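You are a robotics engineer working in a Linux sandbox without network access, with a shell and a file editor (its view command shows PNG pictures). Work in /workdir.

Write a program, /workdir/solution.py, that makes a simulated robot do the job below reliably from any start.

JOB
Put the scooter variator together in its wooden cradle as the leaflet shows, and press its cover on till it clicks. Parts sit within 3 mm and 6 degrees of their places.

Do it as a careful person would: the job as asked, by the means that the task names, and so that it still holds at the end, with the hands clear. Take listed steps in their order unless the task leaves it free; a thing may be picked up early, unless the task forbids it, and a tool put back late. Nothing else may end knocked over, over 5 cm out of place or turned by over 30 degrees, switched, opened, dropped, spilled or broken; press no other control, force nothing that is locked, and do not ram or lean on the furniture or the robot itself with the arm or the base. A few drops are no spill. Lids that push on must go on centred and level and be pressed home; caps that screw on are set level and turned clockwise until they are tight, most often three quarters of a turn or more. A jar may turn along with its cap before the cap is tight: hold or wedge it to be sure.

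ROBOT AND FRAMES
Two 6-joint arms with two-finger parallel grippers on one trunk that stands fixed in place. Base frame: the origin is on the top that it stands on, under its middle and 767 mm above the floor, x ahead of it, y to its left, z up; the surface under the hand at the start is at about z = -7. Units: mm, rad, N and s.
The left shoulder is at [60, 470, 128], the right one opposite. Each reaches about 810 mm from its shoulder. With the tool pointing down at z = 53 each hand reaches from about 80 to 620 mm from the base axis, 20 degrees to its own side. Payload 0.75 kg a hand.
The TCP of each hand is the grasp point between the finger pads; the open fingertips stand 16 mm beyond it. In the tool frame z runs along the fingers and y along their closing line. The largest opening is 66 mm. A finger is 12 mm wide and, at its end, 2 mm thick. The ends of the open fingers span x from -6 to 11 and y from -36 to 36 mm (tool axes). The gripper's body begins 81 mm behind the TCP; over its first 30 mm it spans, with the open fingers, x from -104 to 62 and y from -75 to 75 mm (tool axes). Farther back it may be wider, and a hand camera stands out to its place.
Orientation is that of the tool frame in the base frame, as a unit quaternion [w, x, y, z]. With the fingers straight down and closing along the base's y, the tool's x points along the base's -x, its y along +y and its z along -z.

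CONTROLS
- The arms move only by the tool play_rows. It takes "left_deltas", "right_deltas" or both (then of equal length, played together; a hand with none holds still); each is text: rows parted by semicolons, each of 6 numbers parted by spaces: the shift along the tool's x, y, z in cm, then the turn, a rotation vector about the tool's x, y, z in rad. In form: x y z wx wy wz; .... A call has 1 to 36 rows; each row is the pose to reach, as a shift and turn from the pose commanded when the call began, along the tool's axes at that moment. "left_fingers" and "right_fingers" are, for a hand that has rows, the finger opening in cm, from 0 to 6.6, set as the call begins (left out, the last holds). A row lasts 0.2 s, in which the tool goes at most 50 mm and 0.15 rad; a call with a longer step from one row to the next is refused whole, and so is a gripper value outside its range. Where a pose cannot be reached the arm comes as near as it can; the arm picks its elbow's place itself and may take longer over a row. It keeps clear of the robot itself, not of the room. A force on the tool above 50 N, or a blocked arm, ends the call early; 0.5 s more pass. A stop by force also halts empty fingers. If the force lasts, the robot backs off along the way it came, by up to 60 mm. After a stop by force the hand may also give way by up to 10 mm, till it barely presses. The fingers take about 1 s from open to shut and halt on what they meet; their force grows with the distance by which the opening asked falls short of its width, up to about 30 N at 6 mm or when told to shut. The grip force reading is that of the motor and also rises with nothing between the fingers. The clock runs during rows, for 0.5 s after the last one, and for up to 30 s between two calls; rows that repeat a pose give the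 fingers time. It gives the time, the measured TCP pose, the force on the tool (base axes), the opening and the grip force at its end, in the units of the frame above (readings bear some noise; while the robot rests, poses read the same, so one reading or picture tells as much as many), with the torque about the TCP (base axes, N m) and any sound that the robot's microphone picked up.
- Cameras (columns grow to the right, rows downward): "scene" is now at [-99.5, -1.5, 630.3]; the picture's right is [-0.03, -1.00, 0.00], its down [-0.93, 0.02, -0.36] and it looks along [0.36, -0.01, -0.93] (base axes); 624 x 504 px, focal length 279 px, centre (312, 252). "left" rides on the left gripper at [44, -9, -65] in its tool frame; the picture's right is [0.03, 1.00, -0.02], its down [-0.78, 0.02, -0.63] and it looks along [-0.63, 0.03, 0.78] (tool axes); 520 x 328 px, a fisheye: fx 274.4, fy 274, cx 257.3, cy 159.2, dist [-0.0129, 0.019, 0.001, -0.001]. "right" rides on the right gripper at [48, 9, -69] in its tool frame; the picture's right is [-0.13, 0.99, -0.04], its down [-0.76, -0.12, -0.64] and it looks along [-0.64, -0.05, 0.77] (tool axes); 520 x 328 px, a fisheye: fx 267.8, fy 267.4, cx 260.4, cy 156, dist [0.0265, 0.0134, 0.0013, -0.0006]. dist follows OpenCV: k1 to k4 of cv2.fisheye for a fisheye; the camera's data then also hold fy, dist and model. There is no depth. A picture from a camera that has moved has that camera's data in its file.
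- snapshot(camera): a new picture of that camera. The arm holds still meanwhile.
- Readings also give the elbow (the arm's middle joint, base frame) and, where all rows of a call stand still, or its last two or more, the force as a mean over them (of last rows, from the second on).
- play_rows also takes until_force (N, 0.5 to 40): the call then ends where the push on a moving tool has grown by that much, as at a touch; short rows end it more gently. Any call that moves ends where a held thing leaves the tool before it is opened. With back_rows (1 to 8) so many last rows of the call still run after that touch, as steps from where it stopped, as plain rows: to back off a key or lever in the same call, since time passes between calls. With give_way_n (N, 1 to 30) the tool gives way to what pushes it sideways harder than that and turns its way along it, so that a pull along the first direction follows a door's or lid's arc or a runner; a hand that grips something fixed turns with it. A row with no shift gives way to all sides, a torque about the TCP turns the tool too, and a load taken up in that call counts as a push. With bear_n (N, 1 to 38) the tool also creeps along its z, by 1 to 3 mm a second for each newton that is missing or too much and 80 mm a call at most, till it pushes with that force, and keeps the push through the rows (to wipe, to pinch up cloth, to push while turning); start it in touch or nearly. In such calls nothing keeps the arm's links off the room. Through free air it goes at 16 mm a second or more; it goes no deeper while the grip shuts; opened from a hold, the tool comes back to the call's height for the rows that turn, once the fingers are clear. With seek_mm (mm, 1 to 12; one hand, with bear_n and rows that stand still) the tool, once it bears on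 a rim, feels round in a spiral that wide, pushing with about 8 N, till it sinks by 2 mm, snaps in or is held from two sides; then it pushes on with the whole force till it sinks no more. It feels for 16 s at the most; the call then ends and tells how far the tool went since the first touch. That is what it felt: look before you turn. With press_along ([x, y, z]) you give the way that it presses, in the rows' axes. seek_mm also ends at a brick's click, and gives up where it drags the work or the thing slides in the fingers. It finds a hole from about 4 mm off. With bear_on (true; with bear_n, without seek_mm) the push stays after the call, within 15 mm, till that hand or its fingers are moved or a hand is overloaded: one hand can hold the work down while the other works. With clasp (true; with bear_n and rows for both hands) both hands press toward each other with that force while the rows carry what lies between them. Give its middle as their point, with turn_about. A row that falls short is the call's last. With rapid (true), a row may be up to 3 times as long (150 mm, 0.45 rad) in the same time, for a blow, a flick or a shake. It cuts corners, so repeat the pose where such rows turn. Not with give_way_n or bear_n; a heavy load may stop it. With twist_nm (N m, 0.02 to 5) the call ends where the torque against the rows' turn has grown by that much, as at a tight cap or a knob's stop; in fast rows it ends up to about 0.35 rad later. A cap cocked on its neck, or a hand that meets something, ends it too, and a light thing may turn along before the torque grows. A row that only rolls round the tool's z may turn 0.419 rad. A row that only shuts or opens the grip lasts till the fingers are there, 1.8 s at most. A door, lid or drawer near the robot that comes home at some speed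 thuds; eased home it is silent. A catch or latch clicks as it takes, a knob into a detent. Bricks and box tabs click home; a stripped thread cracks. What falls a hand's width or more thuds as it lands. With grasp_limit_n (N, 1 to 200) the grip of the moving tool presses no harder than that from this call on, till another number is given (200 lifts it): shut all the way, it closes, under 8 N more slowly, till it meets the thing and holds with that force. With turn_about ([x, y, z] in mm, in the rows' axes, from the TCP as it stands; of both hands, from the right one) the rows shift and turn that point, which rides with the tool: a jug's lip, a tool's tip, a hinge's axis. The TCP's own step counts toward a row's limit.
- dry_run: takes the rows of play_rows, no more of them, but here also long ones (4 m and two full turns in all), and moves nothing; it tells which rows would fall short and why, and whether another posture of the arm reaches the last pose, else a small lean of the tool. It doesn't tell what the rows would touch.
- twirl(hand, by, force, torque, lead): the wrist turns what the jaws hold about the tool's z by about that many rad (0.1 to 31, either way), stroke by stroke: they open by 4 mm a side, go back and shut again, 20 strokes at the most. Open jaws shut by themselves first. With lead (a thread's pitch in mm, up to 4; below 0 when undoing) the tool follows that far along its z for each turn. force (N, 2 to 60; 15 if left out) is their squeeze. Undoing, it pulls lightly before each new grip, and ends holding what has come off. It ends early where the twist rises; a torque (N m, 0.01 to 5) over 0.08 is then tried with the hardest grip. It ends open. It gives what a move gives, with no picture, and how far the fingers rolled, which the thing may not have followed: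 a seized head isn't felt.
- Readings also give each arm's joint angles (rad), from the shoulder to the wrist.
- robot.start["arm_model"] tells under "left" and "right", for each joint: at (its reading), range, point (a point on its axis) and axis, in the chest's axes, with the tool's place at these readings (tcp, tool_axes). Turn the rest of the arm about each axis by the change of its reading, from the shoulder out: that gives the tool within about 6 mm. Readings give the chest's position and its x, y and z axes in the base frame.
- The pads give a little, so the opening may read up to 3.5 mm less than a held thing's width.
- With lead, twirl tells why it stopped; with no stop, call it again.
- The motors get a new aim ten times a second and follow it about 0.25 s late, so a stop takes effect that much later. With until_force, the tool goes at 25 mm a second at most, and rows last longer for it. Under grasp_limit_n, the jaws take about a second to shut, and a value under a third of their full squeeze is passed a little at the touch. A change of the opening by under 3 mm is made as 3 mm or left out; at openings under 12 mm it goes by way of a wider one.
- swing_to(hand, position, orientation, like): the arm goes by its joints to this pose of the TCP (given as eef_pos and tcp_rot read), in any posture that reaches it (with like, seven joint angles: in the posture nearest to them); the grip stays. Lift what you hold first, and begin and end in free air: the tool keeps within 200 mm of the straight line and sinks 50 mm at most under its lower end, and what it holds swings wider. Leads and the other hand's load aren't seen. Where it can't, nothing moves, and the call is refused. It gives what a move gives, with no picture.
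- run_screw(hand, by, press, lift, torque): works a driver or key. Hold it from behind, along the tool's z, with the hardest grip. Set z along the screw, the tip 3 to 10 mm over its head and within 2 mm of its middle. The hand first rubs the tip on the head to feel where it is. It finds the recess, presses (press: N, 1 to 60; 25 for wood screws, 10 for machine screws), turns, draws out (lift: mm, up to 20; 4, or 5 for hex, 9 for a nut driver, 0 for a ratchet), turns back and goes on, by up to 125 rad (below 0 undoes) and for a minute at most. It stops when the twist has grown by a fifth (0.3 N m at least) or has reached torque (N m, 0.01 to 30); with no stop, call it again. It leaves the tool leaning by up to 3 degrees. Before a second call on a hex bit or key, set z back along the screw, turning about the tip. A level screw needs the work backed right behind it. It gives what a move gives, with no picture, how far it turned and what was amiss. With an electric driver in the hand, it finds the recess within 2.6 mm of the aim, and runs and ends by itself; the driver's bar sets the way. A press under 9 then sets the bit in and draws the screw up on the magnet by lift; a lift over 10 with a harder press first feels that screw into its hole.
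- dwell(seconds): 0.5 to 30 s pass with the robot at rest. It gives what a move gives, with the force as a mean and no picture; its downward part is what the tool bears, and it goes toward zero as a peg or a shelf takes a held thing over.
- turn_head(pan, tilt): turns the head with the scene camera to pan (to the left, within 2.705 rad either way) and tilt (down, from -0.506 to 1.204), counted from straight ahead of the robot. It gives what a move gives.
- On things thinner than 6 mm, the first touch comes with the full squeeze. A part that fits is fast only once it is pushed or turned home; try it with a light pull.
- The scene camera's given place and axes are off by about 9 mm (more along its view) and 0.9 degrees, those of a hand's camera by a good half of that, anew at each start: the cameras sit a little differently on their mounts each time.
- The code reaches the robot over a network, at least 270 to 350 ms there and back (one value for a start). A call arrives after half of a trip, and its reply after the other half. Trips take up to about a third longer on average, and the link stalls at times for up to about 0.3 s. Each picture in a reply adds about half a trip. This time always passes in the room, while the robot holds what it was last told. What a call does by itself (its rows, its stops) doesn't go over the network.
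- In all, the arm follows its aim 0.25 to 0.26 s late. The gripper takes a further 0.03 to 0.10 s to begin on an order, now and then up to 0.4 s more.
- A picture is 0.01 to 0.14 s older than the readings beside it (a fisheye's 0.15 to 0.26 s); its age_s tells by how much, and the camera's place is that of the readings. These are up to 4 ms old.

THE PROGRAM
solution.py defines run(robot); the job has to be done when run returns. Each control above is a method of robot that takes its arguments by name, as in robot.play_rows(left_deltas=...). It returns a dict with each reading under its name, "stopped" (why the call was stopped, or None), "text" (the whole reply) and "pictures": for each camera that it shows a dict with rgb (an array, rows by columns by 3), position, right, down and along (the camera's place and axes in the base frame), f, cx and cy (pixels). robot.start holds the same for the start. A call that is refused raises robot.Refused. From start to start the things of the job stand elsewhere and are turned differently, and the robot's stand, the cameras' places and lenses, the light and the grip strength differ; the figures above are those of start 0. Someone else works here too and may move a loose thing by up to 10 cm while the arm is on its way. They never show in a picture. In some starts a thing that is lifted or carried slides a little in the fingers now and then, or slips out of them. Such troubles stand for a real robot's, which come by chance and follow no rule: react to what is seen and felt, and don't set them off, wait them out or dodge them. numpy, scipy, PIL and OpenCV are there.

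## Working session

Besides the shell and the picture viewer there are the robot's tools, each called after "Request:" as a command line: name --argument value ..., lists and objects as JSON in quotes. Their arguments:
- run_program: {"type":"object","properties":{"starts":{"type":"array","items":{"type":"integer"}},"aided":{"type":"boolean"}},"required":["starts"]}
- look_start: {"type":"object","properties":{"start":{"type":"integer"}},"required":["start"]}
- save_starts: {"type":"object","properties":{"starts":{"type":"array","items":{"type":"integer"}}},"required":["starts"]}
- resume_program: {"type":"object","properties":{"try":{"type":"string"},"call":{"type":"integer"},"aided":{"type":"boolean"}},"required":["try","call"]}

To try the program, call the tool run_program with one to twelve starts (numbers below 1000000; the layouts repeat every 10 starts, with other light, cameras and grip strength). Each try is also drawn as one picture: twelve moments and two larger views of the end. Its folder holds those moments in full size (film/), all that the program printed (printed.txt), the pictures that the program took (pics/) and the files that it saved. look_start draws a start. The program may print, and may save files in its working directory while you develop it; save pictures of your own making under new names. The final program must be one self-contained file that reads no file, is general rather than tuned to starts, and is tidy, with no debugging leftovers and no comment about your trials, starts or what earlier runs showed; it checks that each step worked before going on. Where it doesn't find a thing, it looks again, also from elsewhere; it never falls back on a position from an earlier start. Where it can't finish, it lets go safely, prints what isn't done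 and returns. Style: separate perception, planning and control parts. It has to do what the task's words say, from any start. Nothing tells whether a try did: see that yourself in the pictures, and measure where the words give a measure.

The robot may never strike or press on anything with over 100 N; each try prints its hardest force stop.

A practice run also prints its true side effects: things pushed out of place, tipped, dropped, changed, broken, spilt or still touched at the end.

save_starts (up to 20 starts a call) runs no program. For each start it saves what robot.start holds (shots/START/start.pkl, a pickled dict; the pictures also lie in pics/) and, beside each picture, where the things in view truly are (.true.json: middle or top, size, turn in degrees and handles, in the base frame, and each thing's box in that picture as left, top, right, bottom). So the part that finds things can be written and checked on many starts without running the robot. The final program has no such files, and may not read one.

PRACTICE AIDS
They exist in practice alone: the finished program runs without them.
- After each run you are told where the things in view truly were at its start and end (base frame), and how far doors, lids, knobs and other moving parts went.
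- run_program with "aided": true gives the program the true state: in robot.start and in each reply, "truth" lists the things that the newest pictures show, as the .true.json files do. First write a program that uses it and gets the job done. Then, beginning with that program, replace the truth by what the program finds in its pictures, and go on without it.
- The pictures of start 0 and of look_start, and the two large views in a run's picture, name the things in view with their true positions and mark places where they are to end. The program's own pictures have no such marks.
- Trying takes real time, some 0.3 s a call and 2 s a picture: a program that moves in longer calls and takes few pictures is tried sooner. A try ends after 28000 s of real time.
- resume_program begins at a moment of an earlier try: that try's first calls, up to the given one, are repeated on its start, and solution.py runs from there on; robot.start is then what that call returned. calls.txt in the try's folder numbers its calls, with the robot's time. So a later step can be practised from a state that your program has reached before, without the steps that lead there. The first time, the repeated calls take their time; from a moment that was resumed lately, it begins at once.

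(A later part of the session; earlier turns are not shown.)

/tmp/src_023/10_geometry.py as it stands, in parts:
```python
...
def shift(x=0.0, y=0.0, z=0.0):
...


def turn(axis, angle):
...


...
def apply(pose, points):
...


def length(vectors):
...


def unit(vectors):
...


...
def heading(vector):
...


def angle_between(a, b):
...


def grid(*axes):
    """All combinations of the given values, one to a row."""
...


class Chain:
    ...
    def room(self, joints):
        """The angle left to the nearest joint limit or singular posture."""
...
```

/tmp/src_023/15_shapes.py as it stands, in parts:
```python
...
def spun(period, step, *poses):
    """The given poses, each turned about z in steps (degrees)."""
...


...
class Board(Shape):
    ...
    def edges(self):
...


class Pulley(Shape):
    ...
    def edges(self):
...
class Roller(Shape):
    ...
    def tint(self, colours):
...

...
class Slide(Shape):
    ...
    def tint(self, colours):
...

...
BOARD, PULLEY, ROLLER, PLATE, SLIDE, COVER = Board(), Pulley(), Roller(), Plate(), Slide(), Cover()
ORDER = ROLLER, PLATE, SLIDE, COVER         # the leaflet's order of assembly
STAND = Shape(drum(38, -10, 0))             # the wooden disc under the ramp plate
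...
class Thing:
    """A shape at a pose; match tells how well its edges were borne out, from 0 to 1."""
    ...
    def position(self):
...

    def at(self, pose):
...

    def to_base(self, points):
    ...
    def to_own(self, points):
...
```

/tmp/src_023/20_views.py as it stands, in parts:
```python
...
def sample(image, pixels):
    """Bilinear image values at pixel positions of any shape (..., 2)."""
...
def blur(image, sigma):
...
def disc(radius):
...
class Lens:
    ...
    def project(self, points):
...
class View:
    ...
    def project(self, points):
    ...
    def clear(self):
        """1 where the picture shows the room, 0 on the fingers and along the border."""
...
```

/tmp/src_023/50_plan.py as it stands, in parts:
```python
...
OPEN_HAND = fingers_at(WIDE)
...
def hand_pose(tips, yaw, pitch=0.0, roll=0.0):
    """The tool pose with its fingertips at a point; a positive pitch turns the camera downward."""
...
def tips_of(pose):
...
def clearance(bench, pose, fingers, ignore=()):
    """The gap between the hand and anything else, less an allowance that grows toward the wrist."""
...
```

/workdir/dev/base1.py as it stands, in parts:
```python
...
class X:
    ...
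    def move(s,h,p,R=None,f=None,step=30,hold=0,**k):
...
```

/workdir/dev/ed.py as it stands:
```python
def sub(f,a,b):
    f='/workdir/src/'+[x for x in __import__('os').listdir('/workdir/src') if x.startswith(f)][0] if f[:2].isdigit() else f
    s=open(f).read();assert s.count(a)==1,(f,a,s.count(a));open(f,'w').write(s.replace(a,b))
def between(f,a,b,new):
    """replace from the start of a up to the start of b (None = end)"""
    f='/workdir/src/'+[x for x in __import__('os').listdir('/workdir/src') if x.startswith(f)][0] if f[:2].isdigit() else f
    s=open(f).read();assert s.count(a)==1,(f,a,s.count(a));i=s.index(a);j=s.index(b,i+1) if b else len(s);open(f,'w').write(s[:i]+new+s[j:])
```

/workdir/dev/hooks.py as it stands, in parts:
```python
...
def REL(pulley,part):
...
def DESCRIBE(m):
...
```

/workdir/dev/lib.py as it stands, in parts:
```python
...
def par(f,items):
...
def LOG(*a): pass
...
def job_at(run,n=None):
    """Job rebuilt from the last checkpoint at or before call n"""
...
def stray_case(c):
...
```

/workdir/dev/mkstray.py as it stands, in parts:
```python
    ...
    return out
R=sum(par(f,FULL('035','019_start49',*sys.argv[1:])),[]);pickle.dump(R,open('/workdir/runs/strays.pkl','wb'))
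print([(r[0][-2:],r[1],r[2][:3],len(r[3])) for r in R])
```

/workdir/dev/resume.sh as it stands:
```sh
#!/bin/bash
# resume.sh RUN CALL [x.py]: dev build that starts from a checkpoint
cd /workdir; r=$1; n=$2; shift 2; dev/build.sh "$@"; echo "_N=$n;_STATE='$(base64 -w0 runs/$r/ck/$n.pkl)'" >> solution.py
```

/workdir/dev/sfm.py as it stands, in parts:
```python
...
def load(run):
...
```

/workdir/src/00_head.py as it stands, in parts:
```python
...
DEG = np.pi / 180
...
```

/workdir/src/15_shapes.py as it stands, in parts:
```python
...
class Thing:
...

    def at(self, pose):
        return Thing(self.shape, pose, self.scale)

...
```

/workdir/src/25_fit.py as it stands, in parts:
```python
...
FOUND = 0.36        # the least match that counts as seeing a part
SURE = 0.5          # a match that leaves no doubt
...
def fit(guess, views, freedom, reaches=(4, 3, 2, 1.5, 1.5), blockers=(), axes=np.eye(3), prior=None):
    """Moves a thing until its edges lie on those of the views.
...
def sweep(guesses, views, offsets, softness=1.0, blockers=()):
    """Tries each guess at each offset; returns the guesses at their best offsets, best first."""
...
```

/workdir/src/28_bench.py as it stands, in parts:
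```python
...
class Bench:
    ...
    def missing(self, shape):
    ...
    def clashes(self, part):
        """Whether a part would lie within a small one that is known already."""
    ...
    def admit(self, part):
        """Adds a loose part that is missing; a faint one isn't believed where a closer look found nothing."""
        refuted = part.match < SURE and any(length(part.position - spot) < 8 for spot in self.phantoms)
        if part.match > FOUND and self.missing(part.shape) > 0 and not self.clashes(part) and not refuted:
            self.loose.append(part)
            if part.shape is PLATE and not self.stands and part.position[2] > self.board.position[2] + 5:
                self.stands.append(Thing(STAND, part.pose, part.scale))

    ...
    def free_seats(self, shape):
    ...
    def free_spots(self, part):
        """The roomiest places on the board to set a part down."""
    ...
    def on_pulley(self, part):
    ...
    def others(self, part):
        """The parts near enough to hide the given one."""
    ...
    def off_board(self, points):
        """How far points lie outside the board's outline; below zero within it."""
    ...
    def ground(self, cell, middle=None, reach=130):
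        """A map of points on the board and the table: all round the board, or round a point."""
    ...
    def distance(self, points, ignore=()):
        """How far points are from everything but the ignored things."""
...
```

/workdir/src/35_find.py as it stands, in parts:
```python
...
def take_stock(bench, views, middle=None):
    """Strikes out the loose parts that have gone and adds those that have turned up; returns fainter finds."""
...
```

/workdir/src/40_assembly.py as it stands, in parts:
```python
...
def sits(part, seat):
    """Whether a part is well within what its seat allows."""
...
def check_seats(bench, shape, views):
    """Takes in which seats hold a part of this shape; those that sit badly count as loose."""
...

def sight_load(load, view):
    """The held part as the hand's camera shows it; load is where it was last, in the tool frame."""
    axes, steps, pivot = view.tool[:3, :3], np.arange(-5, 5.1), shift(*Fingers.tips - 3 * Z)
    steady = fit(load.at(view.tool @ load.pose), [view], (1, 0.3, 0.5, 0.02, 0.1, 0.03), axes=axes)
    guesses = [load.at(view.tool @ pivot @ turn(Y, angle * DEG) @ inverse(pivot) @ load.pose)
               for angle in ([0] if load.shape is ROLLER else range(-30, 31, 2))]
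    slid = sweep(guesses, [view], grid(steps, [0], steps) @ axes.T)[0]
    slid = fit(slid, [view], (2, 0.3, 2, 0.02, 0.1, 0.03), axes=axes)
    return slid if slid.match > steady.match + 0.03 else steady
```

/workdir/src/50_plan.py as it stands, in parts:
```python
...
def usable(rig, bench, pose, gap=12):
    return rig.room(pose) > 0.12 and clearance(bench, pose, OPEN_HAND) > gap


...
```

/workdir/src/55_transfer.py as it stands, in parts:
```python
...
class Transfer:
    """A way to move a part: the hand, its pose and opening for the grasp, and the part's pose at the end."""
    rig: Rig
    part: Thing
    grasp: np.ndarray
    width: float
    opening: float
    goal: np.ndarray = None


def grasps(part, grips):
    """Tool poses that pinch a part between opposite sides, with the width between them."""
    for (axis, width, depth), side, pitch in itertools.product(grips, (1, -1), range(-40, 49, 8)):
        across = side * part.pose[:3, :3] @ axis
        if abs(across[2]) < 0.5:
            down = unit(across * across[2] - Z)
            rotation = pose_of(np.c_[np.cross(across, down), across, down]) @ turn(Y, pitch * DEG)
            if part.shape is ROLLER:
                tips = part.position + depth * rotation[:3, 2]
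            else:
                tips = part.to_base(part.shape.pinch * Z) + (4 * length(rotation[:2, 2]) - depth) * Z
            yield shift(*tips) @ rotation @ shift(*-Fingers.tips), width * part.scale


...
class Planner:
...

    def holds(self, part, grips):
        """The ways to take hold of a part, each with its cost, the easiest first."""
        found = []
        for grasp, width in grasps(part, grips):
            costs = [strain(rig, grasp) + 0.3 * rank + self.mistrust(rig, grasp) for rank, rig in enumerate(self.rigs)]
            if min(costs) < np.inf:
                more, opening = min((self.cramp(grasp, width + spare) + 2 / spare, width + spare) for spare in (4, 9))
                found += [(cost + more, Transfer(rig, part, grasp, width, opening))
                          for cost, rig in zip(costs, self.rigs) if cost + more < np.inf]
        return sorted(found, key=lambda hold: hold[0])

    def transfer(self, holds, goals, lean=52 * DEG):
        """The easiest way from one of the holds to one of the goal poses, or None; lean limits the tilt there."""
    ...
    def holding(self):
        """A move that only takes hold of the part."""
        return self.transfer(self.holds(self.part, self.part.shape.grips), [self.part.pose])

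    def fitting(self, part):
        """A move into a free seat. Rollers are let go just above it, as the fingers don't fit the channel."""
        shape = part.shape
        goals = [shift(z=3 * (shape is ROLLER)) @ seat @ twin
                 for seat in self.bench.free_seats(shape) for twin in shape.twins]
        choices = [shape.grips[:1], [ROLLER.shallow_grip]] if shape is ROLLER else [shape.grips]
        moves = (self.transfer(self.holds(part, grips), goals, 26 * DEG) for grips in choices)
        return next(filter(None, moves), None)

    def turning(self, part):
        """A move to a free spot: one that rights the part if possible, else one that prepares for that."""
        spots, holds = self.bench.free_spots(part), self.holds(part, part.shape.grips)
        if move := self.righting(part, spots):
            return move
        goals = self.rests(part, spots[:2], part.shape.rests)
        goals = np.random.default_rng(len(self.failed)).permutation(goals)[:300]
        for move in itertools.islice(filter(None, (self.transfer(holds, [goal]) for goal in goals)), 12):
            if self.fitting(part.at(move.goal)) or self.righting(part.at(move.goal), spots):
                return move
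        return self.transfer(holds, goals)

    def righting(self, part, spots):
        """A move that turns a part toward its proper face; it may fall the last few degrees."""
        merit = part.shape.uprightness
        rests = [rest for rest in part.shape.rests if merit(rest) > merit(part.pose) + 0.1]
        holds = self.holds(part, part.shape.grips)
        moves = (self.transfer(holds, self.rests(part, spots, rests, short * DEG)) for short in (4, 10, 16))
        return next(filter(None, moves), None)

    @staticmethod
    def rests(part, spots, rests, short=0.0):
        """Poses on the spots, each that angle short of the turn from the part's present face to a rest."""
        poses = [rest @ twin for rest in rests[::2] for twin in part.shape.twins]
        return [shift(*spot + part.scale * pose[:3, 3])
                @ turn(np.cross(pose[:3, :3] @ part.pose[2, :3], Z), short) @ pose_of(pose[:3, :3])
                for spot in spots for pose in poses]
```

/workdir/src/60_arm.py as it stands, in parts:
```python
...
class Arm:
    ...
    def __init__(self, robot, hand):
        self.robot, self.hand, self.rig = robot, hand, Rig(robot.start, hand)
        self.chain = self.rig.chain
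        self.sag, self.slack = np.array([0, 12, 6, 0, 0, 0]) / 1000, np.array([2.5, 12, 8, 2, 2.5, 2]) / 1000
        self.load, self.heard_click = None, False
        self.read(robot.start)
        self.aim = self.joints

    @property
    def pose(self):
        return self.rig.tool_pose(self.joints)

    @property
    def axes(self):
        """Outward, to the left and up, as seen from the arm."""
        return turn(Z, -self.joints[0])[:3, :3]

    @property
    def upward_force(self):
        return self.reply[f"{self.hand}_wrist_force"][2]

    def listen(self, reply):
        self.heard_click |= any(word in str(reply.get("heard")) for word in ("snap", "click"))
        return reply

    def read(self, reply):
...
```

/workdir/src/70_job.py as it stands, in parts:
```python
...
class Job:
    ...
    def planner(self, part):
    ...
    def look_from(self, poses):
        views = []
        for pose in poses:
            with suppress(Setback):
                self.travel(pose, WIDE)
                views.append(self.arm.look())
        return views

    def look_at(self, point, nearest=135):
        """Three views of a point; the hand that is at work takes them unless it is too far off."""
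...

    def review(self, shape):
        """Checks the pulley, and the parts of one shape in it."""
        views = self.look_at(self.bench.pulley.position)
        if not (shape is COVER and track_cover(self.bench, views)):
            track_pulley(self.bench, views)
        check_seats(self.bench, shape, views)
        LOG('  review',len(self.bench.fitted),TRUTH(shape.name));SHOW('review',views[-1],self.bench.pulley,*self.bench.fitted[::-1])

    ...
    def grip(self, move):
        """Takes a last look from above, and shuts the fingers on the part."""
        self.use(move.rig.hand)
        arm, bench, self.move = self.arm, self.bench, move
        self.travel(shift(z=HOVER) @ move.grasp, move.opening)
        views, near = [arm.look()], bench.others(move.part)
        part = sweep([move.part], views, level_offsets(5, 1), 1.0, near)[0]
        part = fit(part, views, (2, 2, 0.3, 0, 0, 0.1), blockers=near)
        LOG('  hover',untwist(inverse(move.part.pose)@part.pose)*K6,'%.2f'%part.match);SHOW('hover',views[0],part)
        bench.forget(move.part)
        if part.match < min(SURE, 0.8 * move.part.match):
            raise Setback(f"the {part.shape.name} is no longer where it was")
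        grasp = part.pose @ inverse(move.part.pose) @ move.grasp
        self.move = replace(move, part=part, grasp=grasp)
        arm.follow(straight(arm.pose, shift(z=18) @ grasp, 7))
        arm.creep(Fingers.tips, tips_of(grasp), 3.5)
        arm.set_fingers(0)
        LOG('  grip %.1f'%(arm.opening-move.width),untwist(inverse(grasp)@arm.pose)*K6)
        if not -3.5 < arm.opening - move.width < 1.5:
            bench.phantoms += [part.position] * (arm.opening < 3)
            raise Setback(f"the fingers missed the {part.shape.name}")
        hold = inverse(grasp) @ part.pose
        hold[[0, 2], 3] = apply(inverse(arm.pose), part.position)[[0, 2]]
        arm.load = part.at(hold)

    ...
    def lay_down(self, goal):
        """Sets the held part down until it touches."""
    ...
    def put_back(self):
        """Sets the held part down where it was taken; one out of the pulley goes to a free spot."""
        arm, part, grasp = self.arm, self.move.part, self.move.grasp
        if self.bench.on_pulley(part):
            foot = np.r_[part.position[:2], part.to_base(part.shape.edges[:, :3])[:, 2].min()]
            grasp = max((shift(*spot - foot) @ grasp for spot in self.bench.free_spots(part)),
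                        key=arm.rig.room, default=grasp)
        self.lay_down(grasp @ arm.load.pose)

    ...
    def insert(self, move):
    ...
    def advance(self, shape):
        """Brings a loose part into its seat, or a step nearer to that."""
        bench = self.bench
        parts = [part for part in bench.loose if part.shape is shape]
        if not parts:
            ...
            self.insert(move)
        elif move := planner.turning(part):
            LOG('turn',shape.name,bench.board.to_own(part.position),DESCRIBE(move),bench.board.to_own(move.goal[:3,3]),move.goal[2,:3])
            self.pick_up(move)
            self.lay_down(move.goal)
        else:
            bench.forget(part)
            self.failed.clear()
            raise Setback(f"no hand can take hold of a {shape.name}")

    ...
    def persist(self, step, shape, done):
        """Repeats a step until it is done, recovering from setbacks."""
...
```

```bash
cd /workdir && sed -i "s/'035','019_start49',/'035',/" dev/mkstray.py && dev/py dev/mkstray.py; grep -v "creep\|cand" runs/019_start49/log.txt | tail -22 | cut -c1-160
```

```text
[('81', 132, 'rol', 0), ('81', 153, 'rol', 1), ('81', 160, 'rol', 1), ('81', 166, 'rol', 1), ('81', 173, 'rol', 1), ('82', 326, 'ram', 1), ('83', 133, 'rol', 0), ('83', 440, 'sli', 0), ('84', 244, 'rol', 1), ('84', 425, 'sli', 1), ('84', 457, 'sli', 1), ('84', 546, 'sli', 1), ('84', 671, 'sli', 1), ('85', 133, 'rol', 0), ('85', 538, 'sli', 0), ('85', 567, 'sli', 1), ('85', 656, 'sli', 1), ('85', 663, 'sli', 1), ('85', 682, 'sli', 1), ('86', 222, 'rol', 1), ('86', 229, 'rol', 1), ('86', 235, 'rol', 1), ('86', 242, 'rol', 1), ('88', 132, 'rol', 0), ('88', 213, 'rol', 1), ('88', 219, 'rol', 1), ('88', 226, 'rol', 1), ('88', 233, 'rol', 1), ('90', 327, 'ram', 1),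 ('90', 414, 'ram', 1), ('90', 490, 'ram', 1), ('90', 572, 'ram', 1), ('90', 656, 'ram', 1), ('90', 740, 'ram', 1), ('90', 1319, 'ram', 1)]
[350 623] slide piece [116.89  63.99  -0.35] left yaw -98 pitch 0 room 0.79 -> yaw -54 pitch 0 room 0.47 w 15.1/24.1
[350 623] Traceback (most recent call last):
  File "solution.py", line 1664, in run
    try: _run(_Rec(robot))
         ~~~~^^^^^^^^^^^^^
  File "solution.py", line 1593, in run
    RESUME(robot).run()
    ~~~~~~~~~~~~~~~~~^^
  File "solution.py", line 1588, in run
    self.fit_all(shape)
    ~~~~~~~~~~~~^^^^^^^
  File "solution.py", line 1578, in fit_all
    self.grip(move)
    ~~~~~~~~~^^^^^^
  File "solution.py", line 1490, in grip
    self.travel(shift(z=HOVER) @ move.grasp, move.opening)
    ~~~~~~~~~~~^^^^^^^^^^^^^^^^^^^^^^^^^^^^^^^^^^^^^^^^^^^
  File "solution.py", line 1422, in travel
    raise Setback(f"the {arm.hand} hand found no free way")
<run_path>.Setback: the left hand found no free way

[350 623] end; cpu 43
```

```bash
cd /workdir && cat > /tmp/t6.py <<'E'
from lib import *
C=[c for c in pickle.load(open('runs/strays.pkl','rb')) if c[2] in('roller','slide piece') and (c[2]!='roller' or c[1] in(153,244,222,213,132))]
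def spots(b,shape,views,mode):
    steps=np.arange(-70,71,2.);points=b.pulley.to_base(grid(steps,steps,np.arange(-11,20,2.)))
    points=points[np.min([p.distance(points) for p in [b.pulley,*b.fitted]],axis=0)>(-3 if shape is ROLLER else 2)]
    sc=[];sh=[]
    for v in views:
        t=shape.tint(v.evened);s=shape.girth*v.lens.focal[0]/length(v.eye-b.pulley.position);clear=v.clear.copy()
        for p in b.parts:
            if p.shape is shape: cv2.fillConvexPoly(clear,cv2.convexHull(np.int32(v.project(p.to_base(shape.edges[:,:3])))),0)
        im=[blur(t,s/2)-blur(t,1.5*s),blur(cv2.morphologyEx(blur(t,1),cv2.MORPH_TOPHAT,disc(int(1.6*s))),s/2)][mode%2]
        px=v.project(points);sc.append(sample(im,px));sh.append(sample(clear,px)>.99)
    sc=np.array(sc);sh=np.array(sh)
    score=[np.where(sh,sc,np.inf).min(0),(sc*sh).sum(0)/np.maximum(sh.sum(0),1)][mode//2];score[sh.sum(0)<2]=-np.inf
    out=[]
    for k in range(6):
        out.append((points[score.argmax()],score.max()));score[length(points-out[-1][0])<10]=-np.inf
    return out
for c in C:
    job,b,shape,S,views=stray_case(c);o=''
    for mode in range(4):
        sp=spots(b,shape,views,mode)
        if S: d=[length(p-S[0]) for p,_ in sp];k=np.argmin(d);o+=' | #%d %4.1f s%3.0f/%3.0f'%(k,d[k],sp[k][1],sp[int(k==0)][1])
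        else: o+=' | none %3.0f'%sp[0][1]
    print(c[0][-2:],c[1],c[2][:3],o)
E
dev/py /tmp/t6.py
```

```text
81 132 rol  | none  28 | none  47 | none  31 | none  53
81 153 rol  | #0  3.7 s 42/ 38 | #0  1.2 s 70/ 57 | #0  3.2 s 52/ 37 | #0  2.9 s 74/ 60
83 440 sli  | none  25 | none  64 | none  37 | none  64
84 244 rol  | #5  3.4 s 32/ 64 | #3  3.9 s 74/108 | #3  2.2 s 49/ 76 | #3  2.2 s 85/117
84 425 sli  | #0  1.7 s 51/ 48 | #0  2.7 s 96/ 80 | #0  1.0 s 56/ 49 | #0  1.7 s101/ 78
84 457 sli  | #0  1.6 s 53/ 35 | #0  2.6 s 93/ 61 | #0  2.6 s 57/ 36 | #0  1.6 s 94/ 75
84 546 sli  | #0  2.9 s 51/ 49 | #0  3.9 s 81/ 72 | #0  2.3 s 56/ 53 | #0  2.3 s 95/ 77
84 671 sli  | #0  4.5 s 47/ 36 | #2  3.9 s 80/ 87 | #0  2.2 s 53/ 37 | #2  2.2 s 85/ 91
85 538 sli  | none  41 | none  70 | none  45 | none  70
85 567 sli  | #1  5.9 s 31/ 52 | #0  8.5 s 77/ 71 | #1  6.3 s 47/ 55 | #1  5.5 s 90/ 96
85 656 sli  | #1  4.1 s 38/ 51 | #0  6.1 s 89/ 74 | #1  3.4 s 45/ 60 | #0  4.8 s105/ 82
85 663 sli  | #0  4.7 s 53/ 32 | #1  5.9 s 74/ 90 | #1  4.9 s 44/ 62 | #0  4.8 s107/ 81
85 682 sli  | #1  4.9 s 44/ 66 | #2  7.0 s 81/ 95 | #1  5.8 s 55/ 67 | #1  5.8 s102/117
86 222 rol  | #0  3.7 s 60/ 50 | #0  2.3 s 81/ 67 | #0  2.3 s 73/ 49 | #0  2.3 s104/ 76
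88 132 rol  | none  25 | none  45 | none  27 | none  49
88 213 rol  | #0  4.0 s 49/ 28 | #0  3.9 s 82/ 66 | #0  4.0 s 53/ 36 | #0  4.0 s 87/ 69
```

```bash
cd /workdir && cat > /tmp/e6.py <<'E'
import sys;sys.path.insert(0,'/workdir/dev')
from ed import *
between('40','def find_stray(','def check_seats(','''def colour_spots(bench, shape, views):
    """Free points in and over the pulley at which the views show a small part's colour, best first."""
    steps = np.arange(-70, 71, 2)
    points = bench.pulley.to_base(grid(steps, steps, np.arange(-11, 20, 2)))
    points = points[bench.distance(points) > (-3 if shape is ROLLER else 2)]
    total = seen = 0
    for view in views:
        tint, clear = shape.tint(view.evened), view.clear.copy()
        for part in bench.parts:
            if part.shape is shape:
                cv2.fillConvexPoly(clear, cv2.convexHull(np.int32(view.project(part.to_base(shape.edges[:, :3])))), 0)
        size, pixels = shape.girth * view.lens.focal[0] / length(view.eye - bench.pulley.position), view.project(points)
        shown = sample(clear, pixels) > 0.99
        total, seen = total + shown * sample(blur(tint, size / 2) - blur(tint, 1.5 * size), pixels), seen + shown
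    score = total / np.maximum(seen, 1) * (seen > 1)
    while score.max() > 25:
        yield (spot := points[score.argmax()])
        score[length(points - spot) < 10] = 0


def resting_poses(bench, shape, middle):
    """The poses in which a large part would come to rest on what lies round a point."""
    relief, heights = bench.ground(3.0, middle, 150), np.arange(0, 60, 2)
    for row in relief:
        row[:, 2] += ((bench.distance(row[:, None] + np.outer(heights, Z)) < 1) * heights).max(1)
    spots = relief[::2, ::2]
    for spot in spots[length((spots - middle)[..., :2]) < 100]:
        under = relief[length((relief - spot)[..., :2]) < shape.girth * bench.pulley.scale] - spot
        faces = ConvexHull([*under, -200 * Z]).equations
        face = max(faces[faces[:, 2] > 0.01], key=lambda face: face[3] / face[2])
        yield shift(*spot - face[3] / face[2] * Z) @ turn(unit(np.cross(Z, face[:3])), angle_between(Z, face[:3]))


def find_stray(bench, shape, views, middle):
    """A part that lies askew: a small one in or on the pulley, a large one near the given point."""
    def refined(guess):
        guess = fit(guess, views, (3, 3, 3, 0.3, 0.3, 0.3), (8, 6, 5, 4), bench.others(guess))
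        if shape is PLATE:
            guess = sweep([guess.at(guess.pose @ spin) for spin in spun(120, 3, shift())], views, np.zeros((1, 3)))[0]
        return fit(guess, views, (3, 3, 3, 0.3, 0.3, 0.3), (3, 2, 1.5, 1.5), bench.others(guess))

    if shape.count > 1:
        spots = itertools.islice(colour_spots(bench, shape, views), 5)
        rounds = ([shift(*spot) @ tumble for tumble in shape.tumbles] for spot in spots)
    else:
        rounds = [resting_poses(bench, shape, middle)]
    offsets = grid(*[np.arange(-6, 6.1, 2)] * 3)
    for poses in rounds:
        guesses = sweep([Thing(shape, pose, bench.pulley.scale) for pose in poses], views, offsets[length(offsets) < 6.5], 2.0)
        fits = [part for part in map(refined, guesses[:16]) if part.match > SURE and not bench.clashes(part)]
        LOG('    strays',['%.2f/%.0f'%(p.match,p.evidence) for p in sorted(fits,key=lambda p:-p.evidence)[:3]])
        if fits and (best := max(fits, key=lambda part: part.evidence)).evidence > 50:
            return best
    return None


''')
E
python3 /tmp/e6.py; cat > /tmp/t7.py <<'E'
from lib import *
import lib
C=[c for c in pickle.load(open('runs/strays.pkl','rb')) if len(sys.argv)<2 or c[2][:3] in sys.argv[1]]
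def f(c):
    job,b,shape,S,views=stray_case(c);t=time.time();L=[];lib.LOG=lambda *a:L.append(a[1][:2])
    p=find_stray(b,shape,views,b.pulley.position)
    return '%s %d %s t%.0f %s %s %s'%(c[0][-2:],c[1],c[2][:3],time.time()-t,'true' if S else 'none',p and ('err %.1f '%(length(p.position-S[0]) if S else 99)+REL(b.pulley,p)),L)
print('\n'.join(par(f,C)).replace("'",''))
E
time dev/py /tmp/t7.py
```

```text
81 132 rol t3 none None [[], []]
81 153 rol t2 true err 0.4 r 27.12 a -92.2 z -4.38 yaw 88.7 tilt -44.9 [[0.68/191, 0.68/190]]
81 160 rol t2 true err 0.3 r 27.06 a -92.4 z -4.34 yaw 88.5 tilt -42.9 [[0.68/183, 0.68/182]]
81 166 rol t2 true err 0.4 r 26.98 a -92.5 z -4.78 yaw 89.1 tilt -44.9 [[0.69/224, 0.69/224]]
81 173 rol t2 true err 0.4 r 27.09 a -92.3 z -4.67 yaw 87.9 tilt -46.5 [[0.70/207, 0.70/207]]
82 326 ram t12 true err 5.9 r 93.96 a -171.5 z -19.04 yaw -32.8 tilt 2.5 [[0.79/429, 0.79/428]]
83 133 rol t3 none None [[0.60/45, 0.60/45], []]
83 440 sli t16 none None [[], [], [], [], []]
84 244 rol t2 true err 17.4 r 21.48 a -22.8 z 7.88 yaw -86.9 tilt 10.6 [[0.75/221, 0.75/221]]
84 425 sli t6 true err 0.6 r 28.11 a 20.4 z 9.35 yaw -40.5 tilt 0.8 [[0.64/452, 0.64/451]]
84 457 sli t6 true err 0.7 r 28.27 a 19.9 z 9.56 yaw -41.3 tilt 3.3 [[0.57/334, 0.57/333]]
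84 546 sli t6 true err 0.6 r 28.23 a 20.3 z 9.38 yaw -41.7 tilt 1.2 [[0.57/343, 0.57/342]]
84 671 sli t6 true err 0.6 r 28.16 a 20.6 z 9.10 yaw -41.1 tilt 0.7 [[0.64/435, 0.58/236]]
85 133 rol t6 none None [[], [], [], [], []]
85 538 sli t19 none None [[], [], [], [], []]
85 567 sli t6 true err 0.5 r 34.59 a -119.6 z 8.93 yaw -124.7 tilt 8.4 [[0.72/398]]
85 656 sli t6 true err 0.4 r 34.42 a -119.4 z 8.93 yaw -124.4 tilt 9.1 [[0.76/420, 0.76/420]]
85 663 sli t6 true err 0.2 r 34.50 a -119.2 z 8.96 yaw -124.1 tilt 7.7 [[0.75/371, 0.75/371]]
85 682 sli t6 true err 0.4 r 34.41 a -121.3 z 8.97 yaw -126.2 tilt 8.5 [[0.77/436, 0.77/435]]
86 222 rol t2 true err 0.6 r 24.60 a 87.9 z -5.02 yaw -91.8 tilt -47.3 [[0.78/213, 0.78/213]]
86 229 rol t2 true err 0.6 r 24.66 a 87.7 z -5.01 yaw -91.4 tilt -46.6 [[0.79/219, 0.79/219]]
86 235 rol t2 true err 0.7 r 24.55 a 88.1 z -5.06 yaw -93.1 tilt -49.2 [[0.77/224, 0.76/222]]
86 242 rol t2 true err 0.6 r 24.66 a 88.1 z -5.07 yaw -91.6 tilt -48.5 [[0.76/211, 0.75/207]]
88 132 rol t5 none None [[], [], [], []]
88 213 rol t2 true err 0.9 r 25.91 a -94.0 z -5.25 yaw -269.7 tilt -37.4 [[0.72/194, 0.71/193]]
88 219 rol t2 true err 0.9 r 25.91 a -94.2 z -5.31 yaw -269.8 tilt -37.2 [[0.72/223, 0.71/222]]
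88 226 rol t2 true err 0.8 r 26.03 a -93.7 z -4.69 yaw 89.3 tilt -40.1 [[0.71/210, 0.71/209]]
88 233 rol t2 true err 0.8 r 25.88 a -93.6 z -4.11 yaw 88.1 tilt -39.6 [[0.69/182, 0.69/181]]
90 327 ram t14 true err 6.6 r 62.12 a -175.5 z -7.14 yaw -16.7 tilt 32.0 [[0.76/641, 0.75/631]]
90 414 ram t14 true err 6.5 r 62.17 a -175.5 z -7.10 yaw -16.7 tilt 32.0 [[0.77/749, 0.77/748]]
90 490 ram t14 true err 6.7 r 62.30 a -175.5 z -7.31 yaw -16.8 tilt 32.0 [[0.74/605, 0.74/605]]
90 572 ram t14 true err 6.7 r 62.12 a -175.4 z -7.21 yaw -16.6 tilt 32.1 [[0.77/689, 0.77/689]]
90 656 ram t15 true err 6.6 r 62.18 a -175.6 z -7.19 yaw -16.7 tilt 32.1 [[0.70/491, 0.70/491]]
90 740 ram t14 true err 6.5 r 62.54 a -175.6 z -7.20 yaw -16.6 tilt 31.7 [[0.76/665, 0.76/665]]
90 1319 ram t14 true err 6.5 r 62.48 a -175.5 z -7.05 yaw -16.7 tilt 31.8 [[0.77/682, 0.77/682]]
real	2m3.274s
user	3m50.759s
sys	0m0.285s
```

```bash
cd /workdir && cat > /tmp/e7.py <<'E'
import sys;sys.path.insert(0,'/workdir/dev')
from ed import *
between('40','def find_stray(','def sight_load(','''def fit_askew(bench, guess, views):
    """Fits a part that may lie in any attitude near the guess."""
    freedom, near = (3, 3, 3, 0.3, 0.3, 0.3), bench.others(guess)
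    guess = fit(guess, views, freedom, (8, 6, 5, 4), near)
    if guess.shape is PLATE:
        guess = sweep([guess.at(guess.pose @ spin) for spin in spun(120, 3, shift())], views, np.zeros((1, 3)))[0]
    return fit(guess, views, freedom, (3, 2, 1.5, 1.5), near)


def find_stray(bench, shape, views, middle):
    """A part that lies askew, if one is seen: a small one in or on the pulley, a large one near the given point."""
    if shape.count > 1:
        spots = itertools.islice(colour_spots(bench, shape, views), 5)
        rounds = ([shift(*spot) @ tumble for tumble in shape.tumbles] for spot in spots)
    else:
        rounds = [resting_poses(bench, shape, middle)]
    offsets = np.array([offset for offset in grid(*[range(-6, 7, 2)] * 3) if length(offset) < 6.5])
    for poses in rounds:
        guesses = sweep([Thing(shape, pose, bench.pulley.scale) for pose in poses], views, offsets, 2.0)
        fits = [fit_askew(bench, guess, views) for guess in guesses[:16]]
        if fits := [part for part in fits if part.match > SURE and part.evidence > 90 and not bench.clashes(part)]:
            return max(fits, key=lambda part: part.evidence)
    return None


def check_seats(bench, shape, views):
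    """Takes in which seats hold a part of this shape; those that sit badly count as loose."""
    bench.fitted = [part for part in bench.fitted if part.shape is not shape]
    bench.loose = [part for part in bench.loose if part.shape is not shape or not bench.on_pulley(part)]
    under, seats = [bench.pulley, *bench.fitted], bench.free_seats(shape)

    def take_in(part):
        LOG('    seen',REL(bench.pulley,part),'%.2f/%.0f'%(part.match,part.evidence),any(sits(part,seat) for seat in seats))
        if part.match > SURE and not bench.clashes(part):
            (bench.fitted if any(sits(part, seat) for seat in seats) else bench.loose).append(part)

    for seat in seats:
        snug = fit(Thing(shape, seat, bench.pulley.scale), views, (1.5, 1.5, 1, 0.02, 0.02, 0.06), blockers=under)
        if snug.match > FOUND:
            askew = fit_askew(bench, snug, views)
            take_in(askew if askew.match > snug.match + 0.05 and askew.evidence > max(90, snug.evidence) else snug)
    while bench.missing(shape) > 0 and (stray := find_stray(bench, shape, views, bench.pulley.position)):
        LOG('    stray')
        take_in(stray)


''')
sub('55','    goal: np.ndarray = None\n','    goal: np.ndarray = None\n    leeway: float = 3.5         # how much narrower than width the grip may turn out\n')
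sub('55','def grasps(part, grips):','def grasps(part, grips=None):')
sub('55','itertools.product(grips, (1, -1), range(-40, 49, 8))','itertools.product(grips or part.shape.grips, (1, -1), range(-40, 49, 8))')
sub('55','''    def holds(self, part, grips):
        """The ways to take hold of a part, each with its cost, the easiest first."""
        found = []
        for grasp, width in grasps(part, grips):''','''    def holds(self, part, pinches):
        """The ways to take hold of a part, each with its cost, the easiest first."""
        found = []
        for grasp, width in pinches:''')
sub('55','self.holds(self.part, self.part.shape.grips)','self.holds(self.part, grasps(self.part))')
sub('55','self.holds(part, grips), goals, 26','self.holds(part, grasps(part, grips)), goals, 26')
sub('55','spots, holds = self.bench.free_spots(part), self.holds(part, part.shape.grips)','spots, holds = self.bench.free_spots(part), self.holds(part, grasps(part))')
sub('55','holds = self.holds(part, part.shape.grips)','holds = self.holds(part, grasps(part))')
sub('55','''    @staticmethod
''','''    def snatching(self, part):
        """A move to a free spot by the deepest pinch from above, for a part that lies too awkwardly for its grips."""
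        points = part.to_base(part.shape.edges[:, :3])
        goals = [shift(*spot - part.foot) @ part.pose for spot in self.bench.free_spots(part)]
        for yaws, height in itertools.product((range(0, 360, 90), range(0, 360, 30)), np.arange(-2, 8, 0.5)):
            poses = [hand_pose(part.position + height * Z, heading(part.pose[:3, 1]) + yaw * DEG) for yaw in yaws]
            if move := self.transfer(self.holds(part, [(pose, np.ptp(points @ pose[:3, 1])) for pose in poses]), goals):
                return replace(move, leeway=move.width - 8)
        return None

    @staticmethod
''')
sub('15','''    def at(self, pose):''','''    @property
    def points(self):
        return self.to_base(self.shape.edges[:, :3])

    @property
    def foot(self):
        """The point under the middle, level with the lowest edge."""
        return np.r_[self.position[:2], self.points[:, 2].min()]

    def at(self, pose):''')
sub('55','''        points = part.to_base(part.shape.edges[:, :3])
        goals = [shift(*spot - part.foot)''','''        goals = [shift(*spot - part.foot)''')
sub('55','''            if move := self.transfer(self.holds(part, [(pose, np.ptp(points @ pose[:3, 1])) for pose in poses]), goals):''','''            holds = self.holds(part, [(pose, np.ptp(part.points @ pose[:3, 1])) for pose in poses])
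            if move := self.transfer(holds, goals):''')
sub('40','view.project(part.to_base(shape.edges[:, :3]))','view.project(part.points)')
sub('70','''            foot = np.r_[part.position[:2], part.to_base(part.shape.edges[:, :3])[:, 2].min()]
            grasp = max((shift(*spot - foot) @''','''            grasp = max((shift(*spot - part.foot) @''')
sub('70','if not -3.5 < arm.opening','if not -move.leeway < arm.opening')
sub('70','elif move := planner.turning(part):','elif move := planner.turning(part) or shape.count > 1 and planner.snatching(part):')
sub('70','''            self.lay_down(move.goal)
        else:''','''            self.lay_down(move.goal)
            if bench.on_pulley(part):
                self.review(shape)
        else:''')
sub('70','''            with suppress(Setback):
                take_stock(self.bench, self.look_at(spot, 190), spot)
''','''            with suppress(Setback):
                self.look_round(shape, spot)
''')
sub('70','''    def review(self, shape):''','''    def look_round(self, shape, spot):
        """Looks for a missing part near the spot where it was lost."""
        bench, views = self.bench, self.look_at(spot, 190)
        take_stock(bench, views, spot)
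        if shape.count == bench.missing(shape) == 1 and (stray := find_stray(bench, shape, views, spot)):
            bench.admit(stray)

    def review(self, shape):''')
sub('50','''    return rig.room(pose) > 0.12 and clearance(bench, pose, OPEN_HAND) > gap
''','''    """Whether the open hand may look from a pose; off the board it keeps above whatever else may lie there."""
    points = apply(pose, OPEN_HAND.surface)
    high = (points[:, 2] - bench.table > np.minimum(0.55 * bench.off_board(points), 65)).all()
    return high and rig.room(pose) > 0.12 and clearance(bench, pose, OPEN_HAND) > gap
''')
sub('28','and not self.stands and part.position[2] > self.board.position[2] + 5:','and not self.fitted and part.position[2] > self.board.position[2] + 5:')
sub('28','self.stands.append(Thing(STAND, part.pose, part.scale))','self.stands = [Thing(STAND, part.pose, part.scale)]')
E
python3 /tmp/e7.py; cat > /tmp/t8.py <<'E'
from lib import *
for r,n in (('035_start81',153),('035_start86',222),('035_start88',213)):
    job=job_at(r,n);b=job.bench;p=[p for p in b.loose if b.on_pulley(p)][0];t=time.time();P=job.planner(p);m=P.fitting(p) or P.turning(p) or P.snatching(p)
    print(DESCRIBE(m),b.pulley.to_own(tips_of(m.grasp)),time.time()-t)
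C=pickle.load(open('runs/strays.pkl','rb'))
for c in C:
  if c[1] in (425,567,327):
    job,b,shape,S,views=stray_case(c);b.loose=[p for p in b.loose if p.shape is not shape];check_seats(b,shape,views);p=b.loose[-1];P=job.planner(p)
    print(REL(b.pulley,p),DESCRIBE(P.fitting(p)),'|',DESCRIBE(P.turning(p)))
E
dev/py /tmp/t8.py; cat > dev/x7.py <<'E'

def _asm(self):
    n=len(self.bench.fitted);s=self.setbacks;shape=next(s for s in ORDER if self.bench.free_seats(s))
    if not any(self.bench.on_pulley(p) for p in self.bench.loose): self.review(shape)
    self.persist(self.advance, shape, lambda: len(self.bench.fitted)>n or self.setbacks>s+4)
Job.assemble=_asm
E
dev/resume.sh 035_start86 222 dev/x7.py
```

```text
left yaw -114 pitch -0 room 0.60 -> yaw -114 pitch 0 room 0.85 w 16.6/25.6 [ -1.06 -27.09   0.61] 0.9906041622161865
left yaw 65 pitch -0 room 0.81 -> yaw 65 pitch -0 room 0.69 w 17.0/26.0 [ 0.88 24.6   0.86] 1.0214383602142334
left yaw 67 pitch -0 room 0.68 -> yaw 67 pitch 0 room 0.64 w 16.9/25.9 [ -1.69 -25.95   0.69] 1.0418851375579834
r 28.11 a 20.4 z 9.35 yaw -40.5 tilt 0.8 None | left yaw -152 pitch -40 room 0.72 -> yaw -180 pitch 45 room 0.81 w 15.0/19.0
r 34.59 a -119.6 z 8.92 yaw -124.6 tilt 8.4 left yaw -64 pitch 0 room 0.60 -> yaw -59 pitch -8 room 0.69 w 15.1/24.1 | right yaw -64 pitch 48 room 0.64 -> yaw 90 pitch -50 room 0.42 w 15.1/24.1
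r 62.12 a -175.6 z -7.11 yaw -16.7 tilt 32.1 right yaw 68 pitch -16 room 0.59 -> yaw -151 pitch 16 room 0.64 w 26.2/35.2 | None
```

Request:
resume_program --try "035_start86" --call 222 --aided true

```text
start 86: the program ran to its end; ended at 752 s after 222 calls; force stops 0; side effects: none; picture: runs/036_start86/film.png
truly, at the start (base frame, mm): yellow roller middle [167.0, 275.0, 16.0], turned -140.0 degrees; yellow roller middle [234.0, 255.0, 16.0], turned -8.0 degrees; yellow roller middle [219.0, 207.0, 16.0], turned -85.0 degrees; yellow roller middle [269.0, 296.0, 16.0], turned 175.0 degrees; yellow roller middle [293.0, 255.0, 16.0], turned -169.0 degrees; yellow roller middle [235.0, 341.0, 16.0], turned -68.0 degrees; ramp plate middle [263.0, -31.0, 23.0], turned -21.0 degrees; slide piece middle [277.0, 213.0, 14.0], turned 174.0 degrees; slide piece middle [211.0, 304.0, 14.0], turned 174.0 degrees; slide piece middle [370.0, 8.0, 14.0], turned -23.0 degrees; variator cover middle [365.0, -69.0, 22.0], turned 85.0 degrees; rag middle [297.0, -339.0, 14.0], its own corners [[291.0, -329.0, 5.0], [325.0, -352.0, -4.0], [455.0, -311.0, -3.0], [227.0, -264.0, 1.0]], 45% lying open; variator pulley middle [287.0, 97.0, 29.0], turned -85.0 degrees; blue parts board middle [287.0, 97.0, 8.0], turned -85.0 degrees; variator leaflet middle [512.0, 96.0, 125.0], turned -85.0 degrees; drive plate middle [669.0, -198.0, 14.0], turned -77.0 degrees
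truly, at the end (base frame, mm): yellow roller middle [264.0, 108.0, 30.0], turned -23.0 degrees; yellow roller middle [307.0, 112.0, 30.0], turned 36.0 degrees; yellow roller middle [219.0, 207.0, 16.0], turned -85.0 degrees; yellow roller middle [266.0, 82.0, 30.0], turned -144.0 degrees; yellow roller middle [310.0, 88.0, 30.0], turned -23.0 degrees; yellow roller middle [290.0, 73.0, 30.0], turned -83.0 degrees; ramp plate middle [263.0, -31.0, 23.0], turned -21.0 degrees; slide piece middle [277.0, 213.0, 14.0], turned 174.0 degrees; slide piece middle [211.0, 304.0, 14.0], turned 174.0 degrees; slide piece middle [370.0, 8.0, 14.0], turned -23.0 degrees; variator cover middle [365.0, -69.0, 22.0], turned 85.0 degrees; rag middle [297.0, -339.0, 14.0], its own corners [[291.0, -329.0, 5.0], [325.0, -352.0, -4.0], [455.0, -311.0, -3.0], [227.0, -264.0, 1.0]], 45% lying open; variator pulley middle [287.0, 97.0, 29.0], turned -84.0 degrees; blue parts board middle [287.0, 97.0, 8.0], turned -85.0 degrees; variator leaflet middle [512.0, 96.0, 125.0], turned -85.0 degrees
The variator is together, and its cover has clicked.
```

```bash
cd /workdir && grep -v "creep\|True$" runs/036*/log.txt | cut -c1-170
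```

```text
[222 0] CHECKPOINT
[222 0] turn roller [-21.11  13.48  26.36] left yaw 65 pitch -0 room 0.81 -> yaw 65 pitch -0 room 0.69 w 17.0/26.0 [-83.7   64.01  10.5 ] [-0.66 -0.73  0.14]
[224 393]   hover [-0.49  0.52 -0.25 -1.46 -1.61  0.32] 0.90
[232 402]   grip -0.8 [-0.61  0.47  0.99  0.11 -0.12 -0.65]
[251 429]   track [ 0.45  0.23  0.5  -0.08 -0.01  0.06] 0.81
[251 429]   review 4 truth (r25.0 a91 z-8 y90 t90) (r25.2 a-92 z-8 y-91 t90) (r24.7 a33 z-10 y31 t90) (r24.2 a-29 z-10 y-30 t90) pyaw -84.0
[251 429] CHECKPOINT
[257 441]   examined [-79.43  70.12   7.63] [ 0.01 -1.    0.03] 0.90
[257 441] turn roller [-79.43  70.12   7.63] left yaw -126 pitch -40 room 0.62 -> yaw -180 pitch 45 room 0.76 w 17.6/26.6 [-83.7   64.01   8.67] [ 0.59 -0.07  0.81]
[260 453]   hover [-0.28  0.04 -0.51  0.01 -0.7   0.02] 0.83
[267 461]   grip -1.4 [-0.26  0.83  0.53 -0.36  0.19  0.24]
[280 479] CHECKPOINT
[286 491]   examined [-83.58  63.13   9.45] [-0.    0.04  1.  ] 0.83
[286 491] insert roller [-83.58  63.13   9.45] left yaw -90 pitch -0 room 0.70 -> yaw -24 pitch 12 room 0.78 w 13.8/22.8
[288 498]   hover [ 0.06 -0.04  0.16  0.   -0.04 -1.  ] 0.94
[296 507]   grip -0.6 [ 0.77 -0.49  0.72 -0.24  0.19  0.15]
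[298 513] !! play_rows stopped in row 13 (left hand): the held thing left the tool; the commanded pose is now the measured one ['stopped in row 13 (left hand): the held t
[299 514] SETBACK the left arm stopped: stopped in row 13 (left hand): the held thing left the tool; the commanded pose is now the measured one
[307 527]   track [-0.05 -0.4  -0.41  0.04 -0.04 -0.03] 0.82
[307 527]     stray
[307 527]     seen r 24.43 a 87.0 z -4.76 yaw -91.1 tilt -45.1 0.77/194 False
[307 527]   review 4 truth (r25.1 a-155 z-4 y70 t133) (r25.0 a91 z-8 y90 t90) (r25.8 a-90 z-8 y-91 t90) (r24.7 a33 z-8 y31 t90) (r24.2 a-29 z-8 y-30 t90) pyaw -84.0
[307 527] CHECKPOINT
[307 527] turn roller [-20.4   13.98  26.71] left yaw 65 pitch -0 room 0.80 -> yaw 65 pitch 0 room 0.69 w 17.1/26.1 [-83.7   64.01  10.56] [-0.69 -0.71 -0.14]
[309 539]   hover [-0.01  0.27 -0.57 -1.41 -1.44 -0.29] 0.93
[317 548]   grip -2.1 [ 0.16 -0.15  0.36  0.07  0.13 -0.3 ]
[318 550] !! play_rows stopped in row 4 (left hand): the held thing left the tool; the commanded pose is now the measured one ['stopped in row 4 (left hand): the held thi
[319 550] SETBACK the left arm stopped: stopped in row 4 (left hand): the held thing left the tool; the commanded pose is now the measured one
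[327 564]   track [-0.15  0.31  0.16 -0.06  0.    0.1 ] 0.81
[327 564]     stray
[327 564]     seen r 24.13 a 86.7 z -4.66 yaw -91.6 tilt -45.7 0.77/238 False
[327 564]   review 4 truth (r25.1 a-155 z-4 y0 t134) (r25.0 a91 z-8 y90 t90) (r25.8 a-90 z-8 y-91 t90) (r24.7 a33 z-8 y31 t90) (r24.2 a-29 z-8 y-29 t90) pyaw -84.0
[327 564] CHECKPOINT
[327 564] turn roller [-20.44  13.9   26.93] left yaw -115 pitch -0 room 0.84 -> yaw -115 pitch 0 room 0.69 w 17.0/26.0 [-83.7   64.01  10.55] [-0.68 -0.71  0.15]
[329 573]   hover [ 0.11  0.16  0.31  0.29  0.3  -0.06] 0.82
[337 582]   grip -1.2 [-0.52 -0.02  0.86 -0.19  0.02 -0.08]
[338 584] !! play_rows stopped in row 4 (left hand): the held thing left the tool; the commanded pose is now the measured one ['stopped in row 4 (left hand): the held thi
[339 585] SETBACK the left arm stopped: stopped in row 4 (left hand): the held thing left the tool; the commanded pose is now the measured one
[347 598]   track [-0.08 -0.29 -0.16  0.07  0.01  0.13] 0.83
[347 598]     stray
[347 598]     seen r 24.20 a 88.5 z -4.94 yaw -94.0 tilt -51.0 0.85/257 False
[347 598]   review 4 truth (r24.6 a-153 z-4 y-78 t141) (r25.0 a91 z-8 y90 t90) (r25.8 a-90 z-8 y-91 t90) (r24.7 a33 z-8 y31 t90) (r24.2 a-29 z-8 y-29 t90) pyaw -84.0
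[347 598] CHECKPOINT
[347 598] turn roller [-20.71  13.04  26.51] left yaw 63 pitch -0 room 0.84 -> yaw 63 pitch 0 room 0.69 w 17.0/26.0 [-83.7   64.01  10.36] [-0.61 -0.78  0.15]
[349 607]   hover [-0.44  0.31 -0.58 -2.38 -3.02  0.59] 0.85
[357 616]   grip -1.2 [ 0.04 -0.51  1.19  0.11 -0.04 -0.3 ]
[375 642]   track [ 0.22 -0.05  0.27 -0.12  0.02  0.14] 0.81
[375 642]   review 4 truth (r25.0 a91 z-8 y90 t90) (r25.8 a-90 z-8 y-90 t90) (r24.7 a33 z-8 y31 t90) (r24.2 a-29 z-8 y-29 t90) pyaw -84.0
[375 642] CHECKPOINT
[381 654]   examined [-81.58  71.15   7.79] [ 0.   -1.    0.02] 0.89
[381 654] turn roller [-81.58  71.15   7.79] left yaw 54 pitch 40 room 0.62 -> yaw -0 pitch -45 room 0.68 w 17.6/26.6 [-83.7   64.01   8.67] [ 0.59 -0.07  0.81]
[383 660]   hover [ 0.06 -0.05  0.36  0.   -0.24  0.  ] 0.85
[390 668]   grip -1.4 [ 0.18  0.05  0.1   0.38 -0.11 -0.24]
[402 685] CHECKPOINT
[408 698]   examined [-83.5   61.81   9.03] [-0.    0.01  1.  ] 0.86
[408 698] insert roller [-83.5   61.81   9.03] left yaw -90 pitch 24 room 0.79 -> yaw -23 pitch 12 room 0.78 w 13.8/22.8
[410 703]   hover [-0.36 -0.16  0.15  0.   -0.   -0.1 ] 0.95
[418 712]   grip -0.6 [-0.37  0.13  0.63 -0.03 -0.1  -0.38]
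[421 717]   held [-0.25 -0.04 -0.27] [ 0.05 -0.01  0.14] 0.93 pulley [0.17 0.18] -0.00 0.87
[433 729]   down left -0.3 r 24.81 a 89.2 z -6.43 yaw -269.8 tilt -0.0
[442 743]   track [-0.07 -0.22 -0.26  0.04  0.01 -0.12] 0.83
[442 743]   review 5 truth (r25.5 a-152 z-8 y31 t90) (r25.0 a91 z-8 y90 t90) (r25.8 a-90 z-8 y-90 t90) (r24.7 a33 z-8 y31 t90) (r24.2 a-29 z-8 y-29 t90) pyaw -84.0
[442 743] CHECKPOINT
[444 752] end; cpu 25
```

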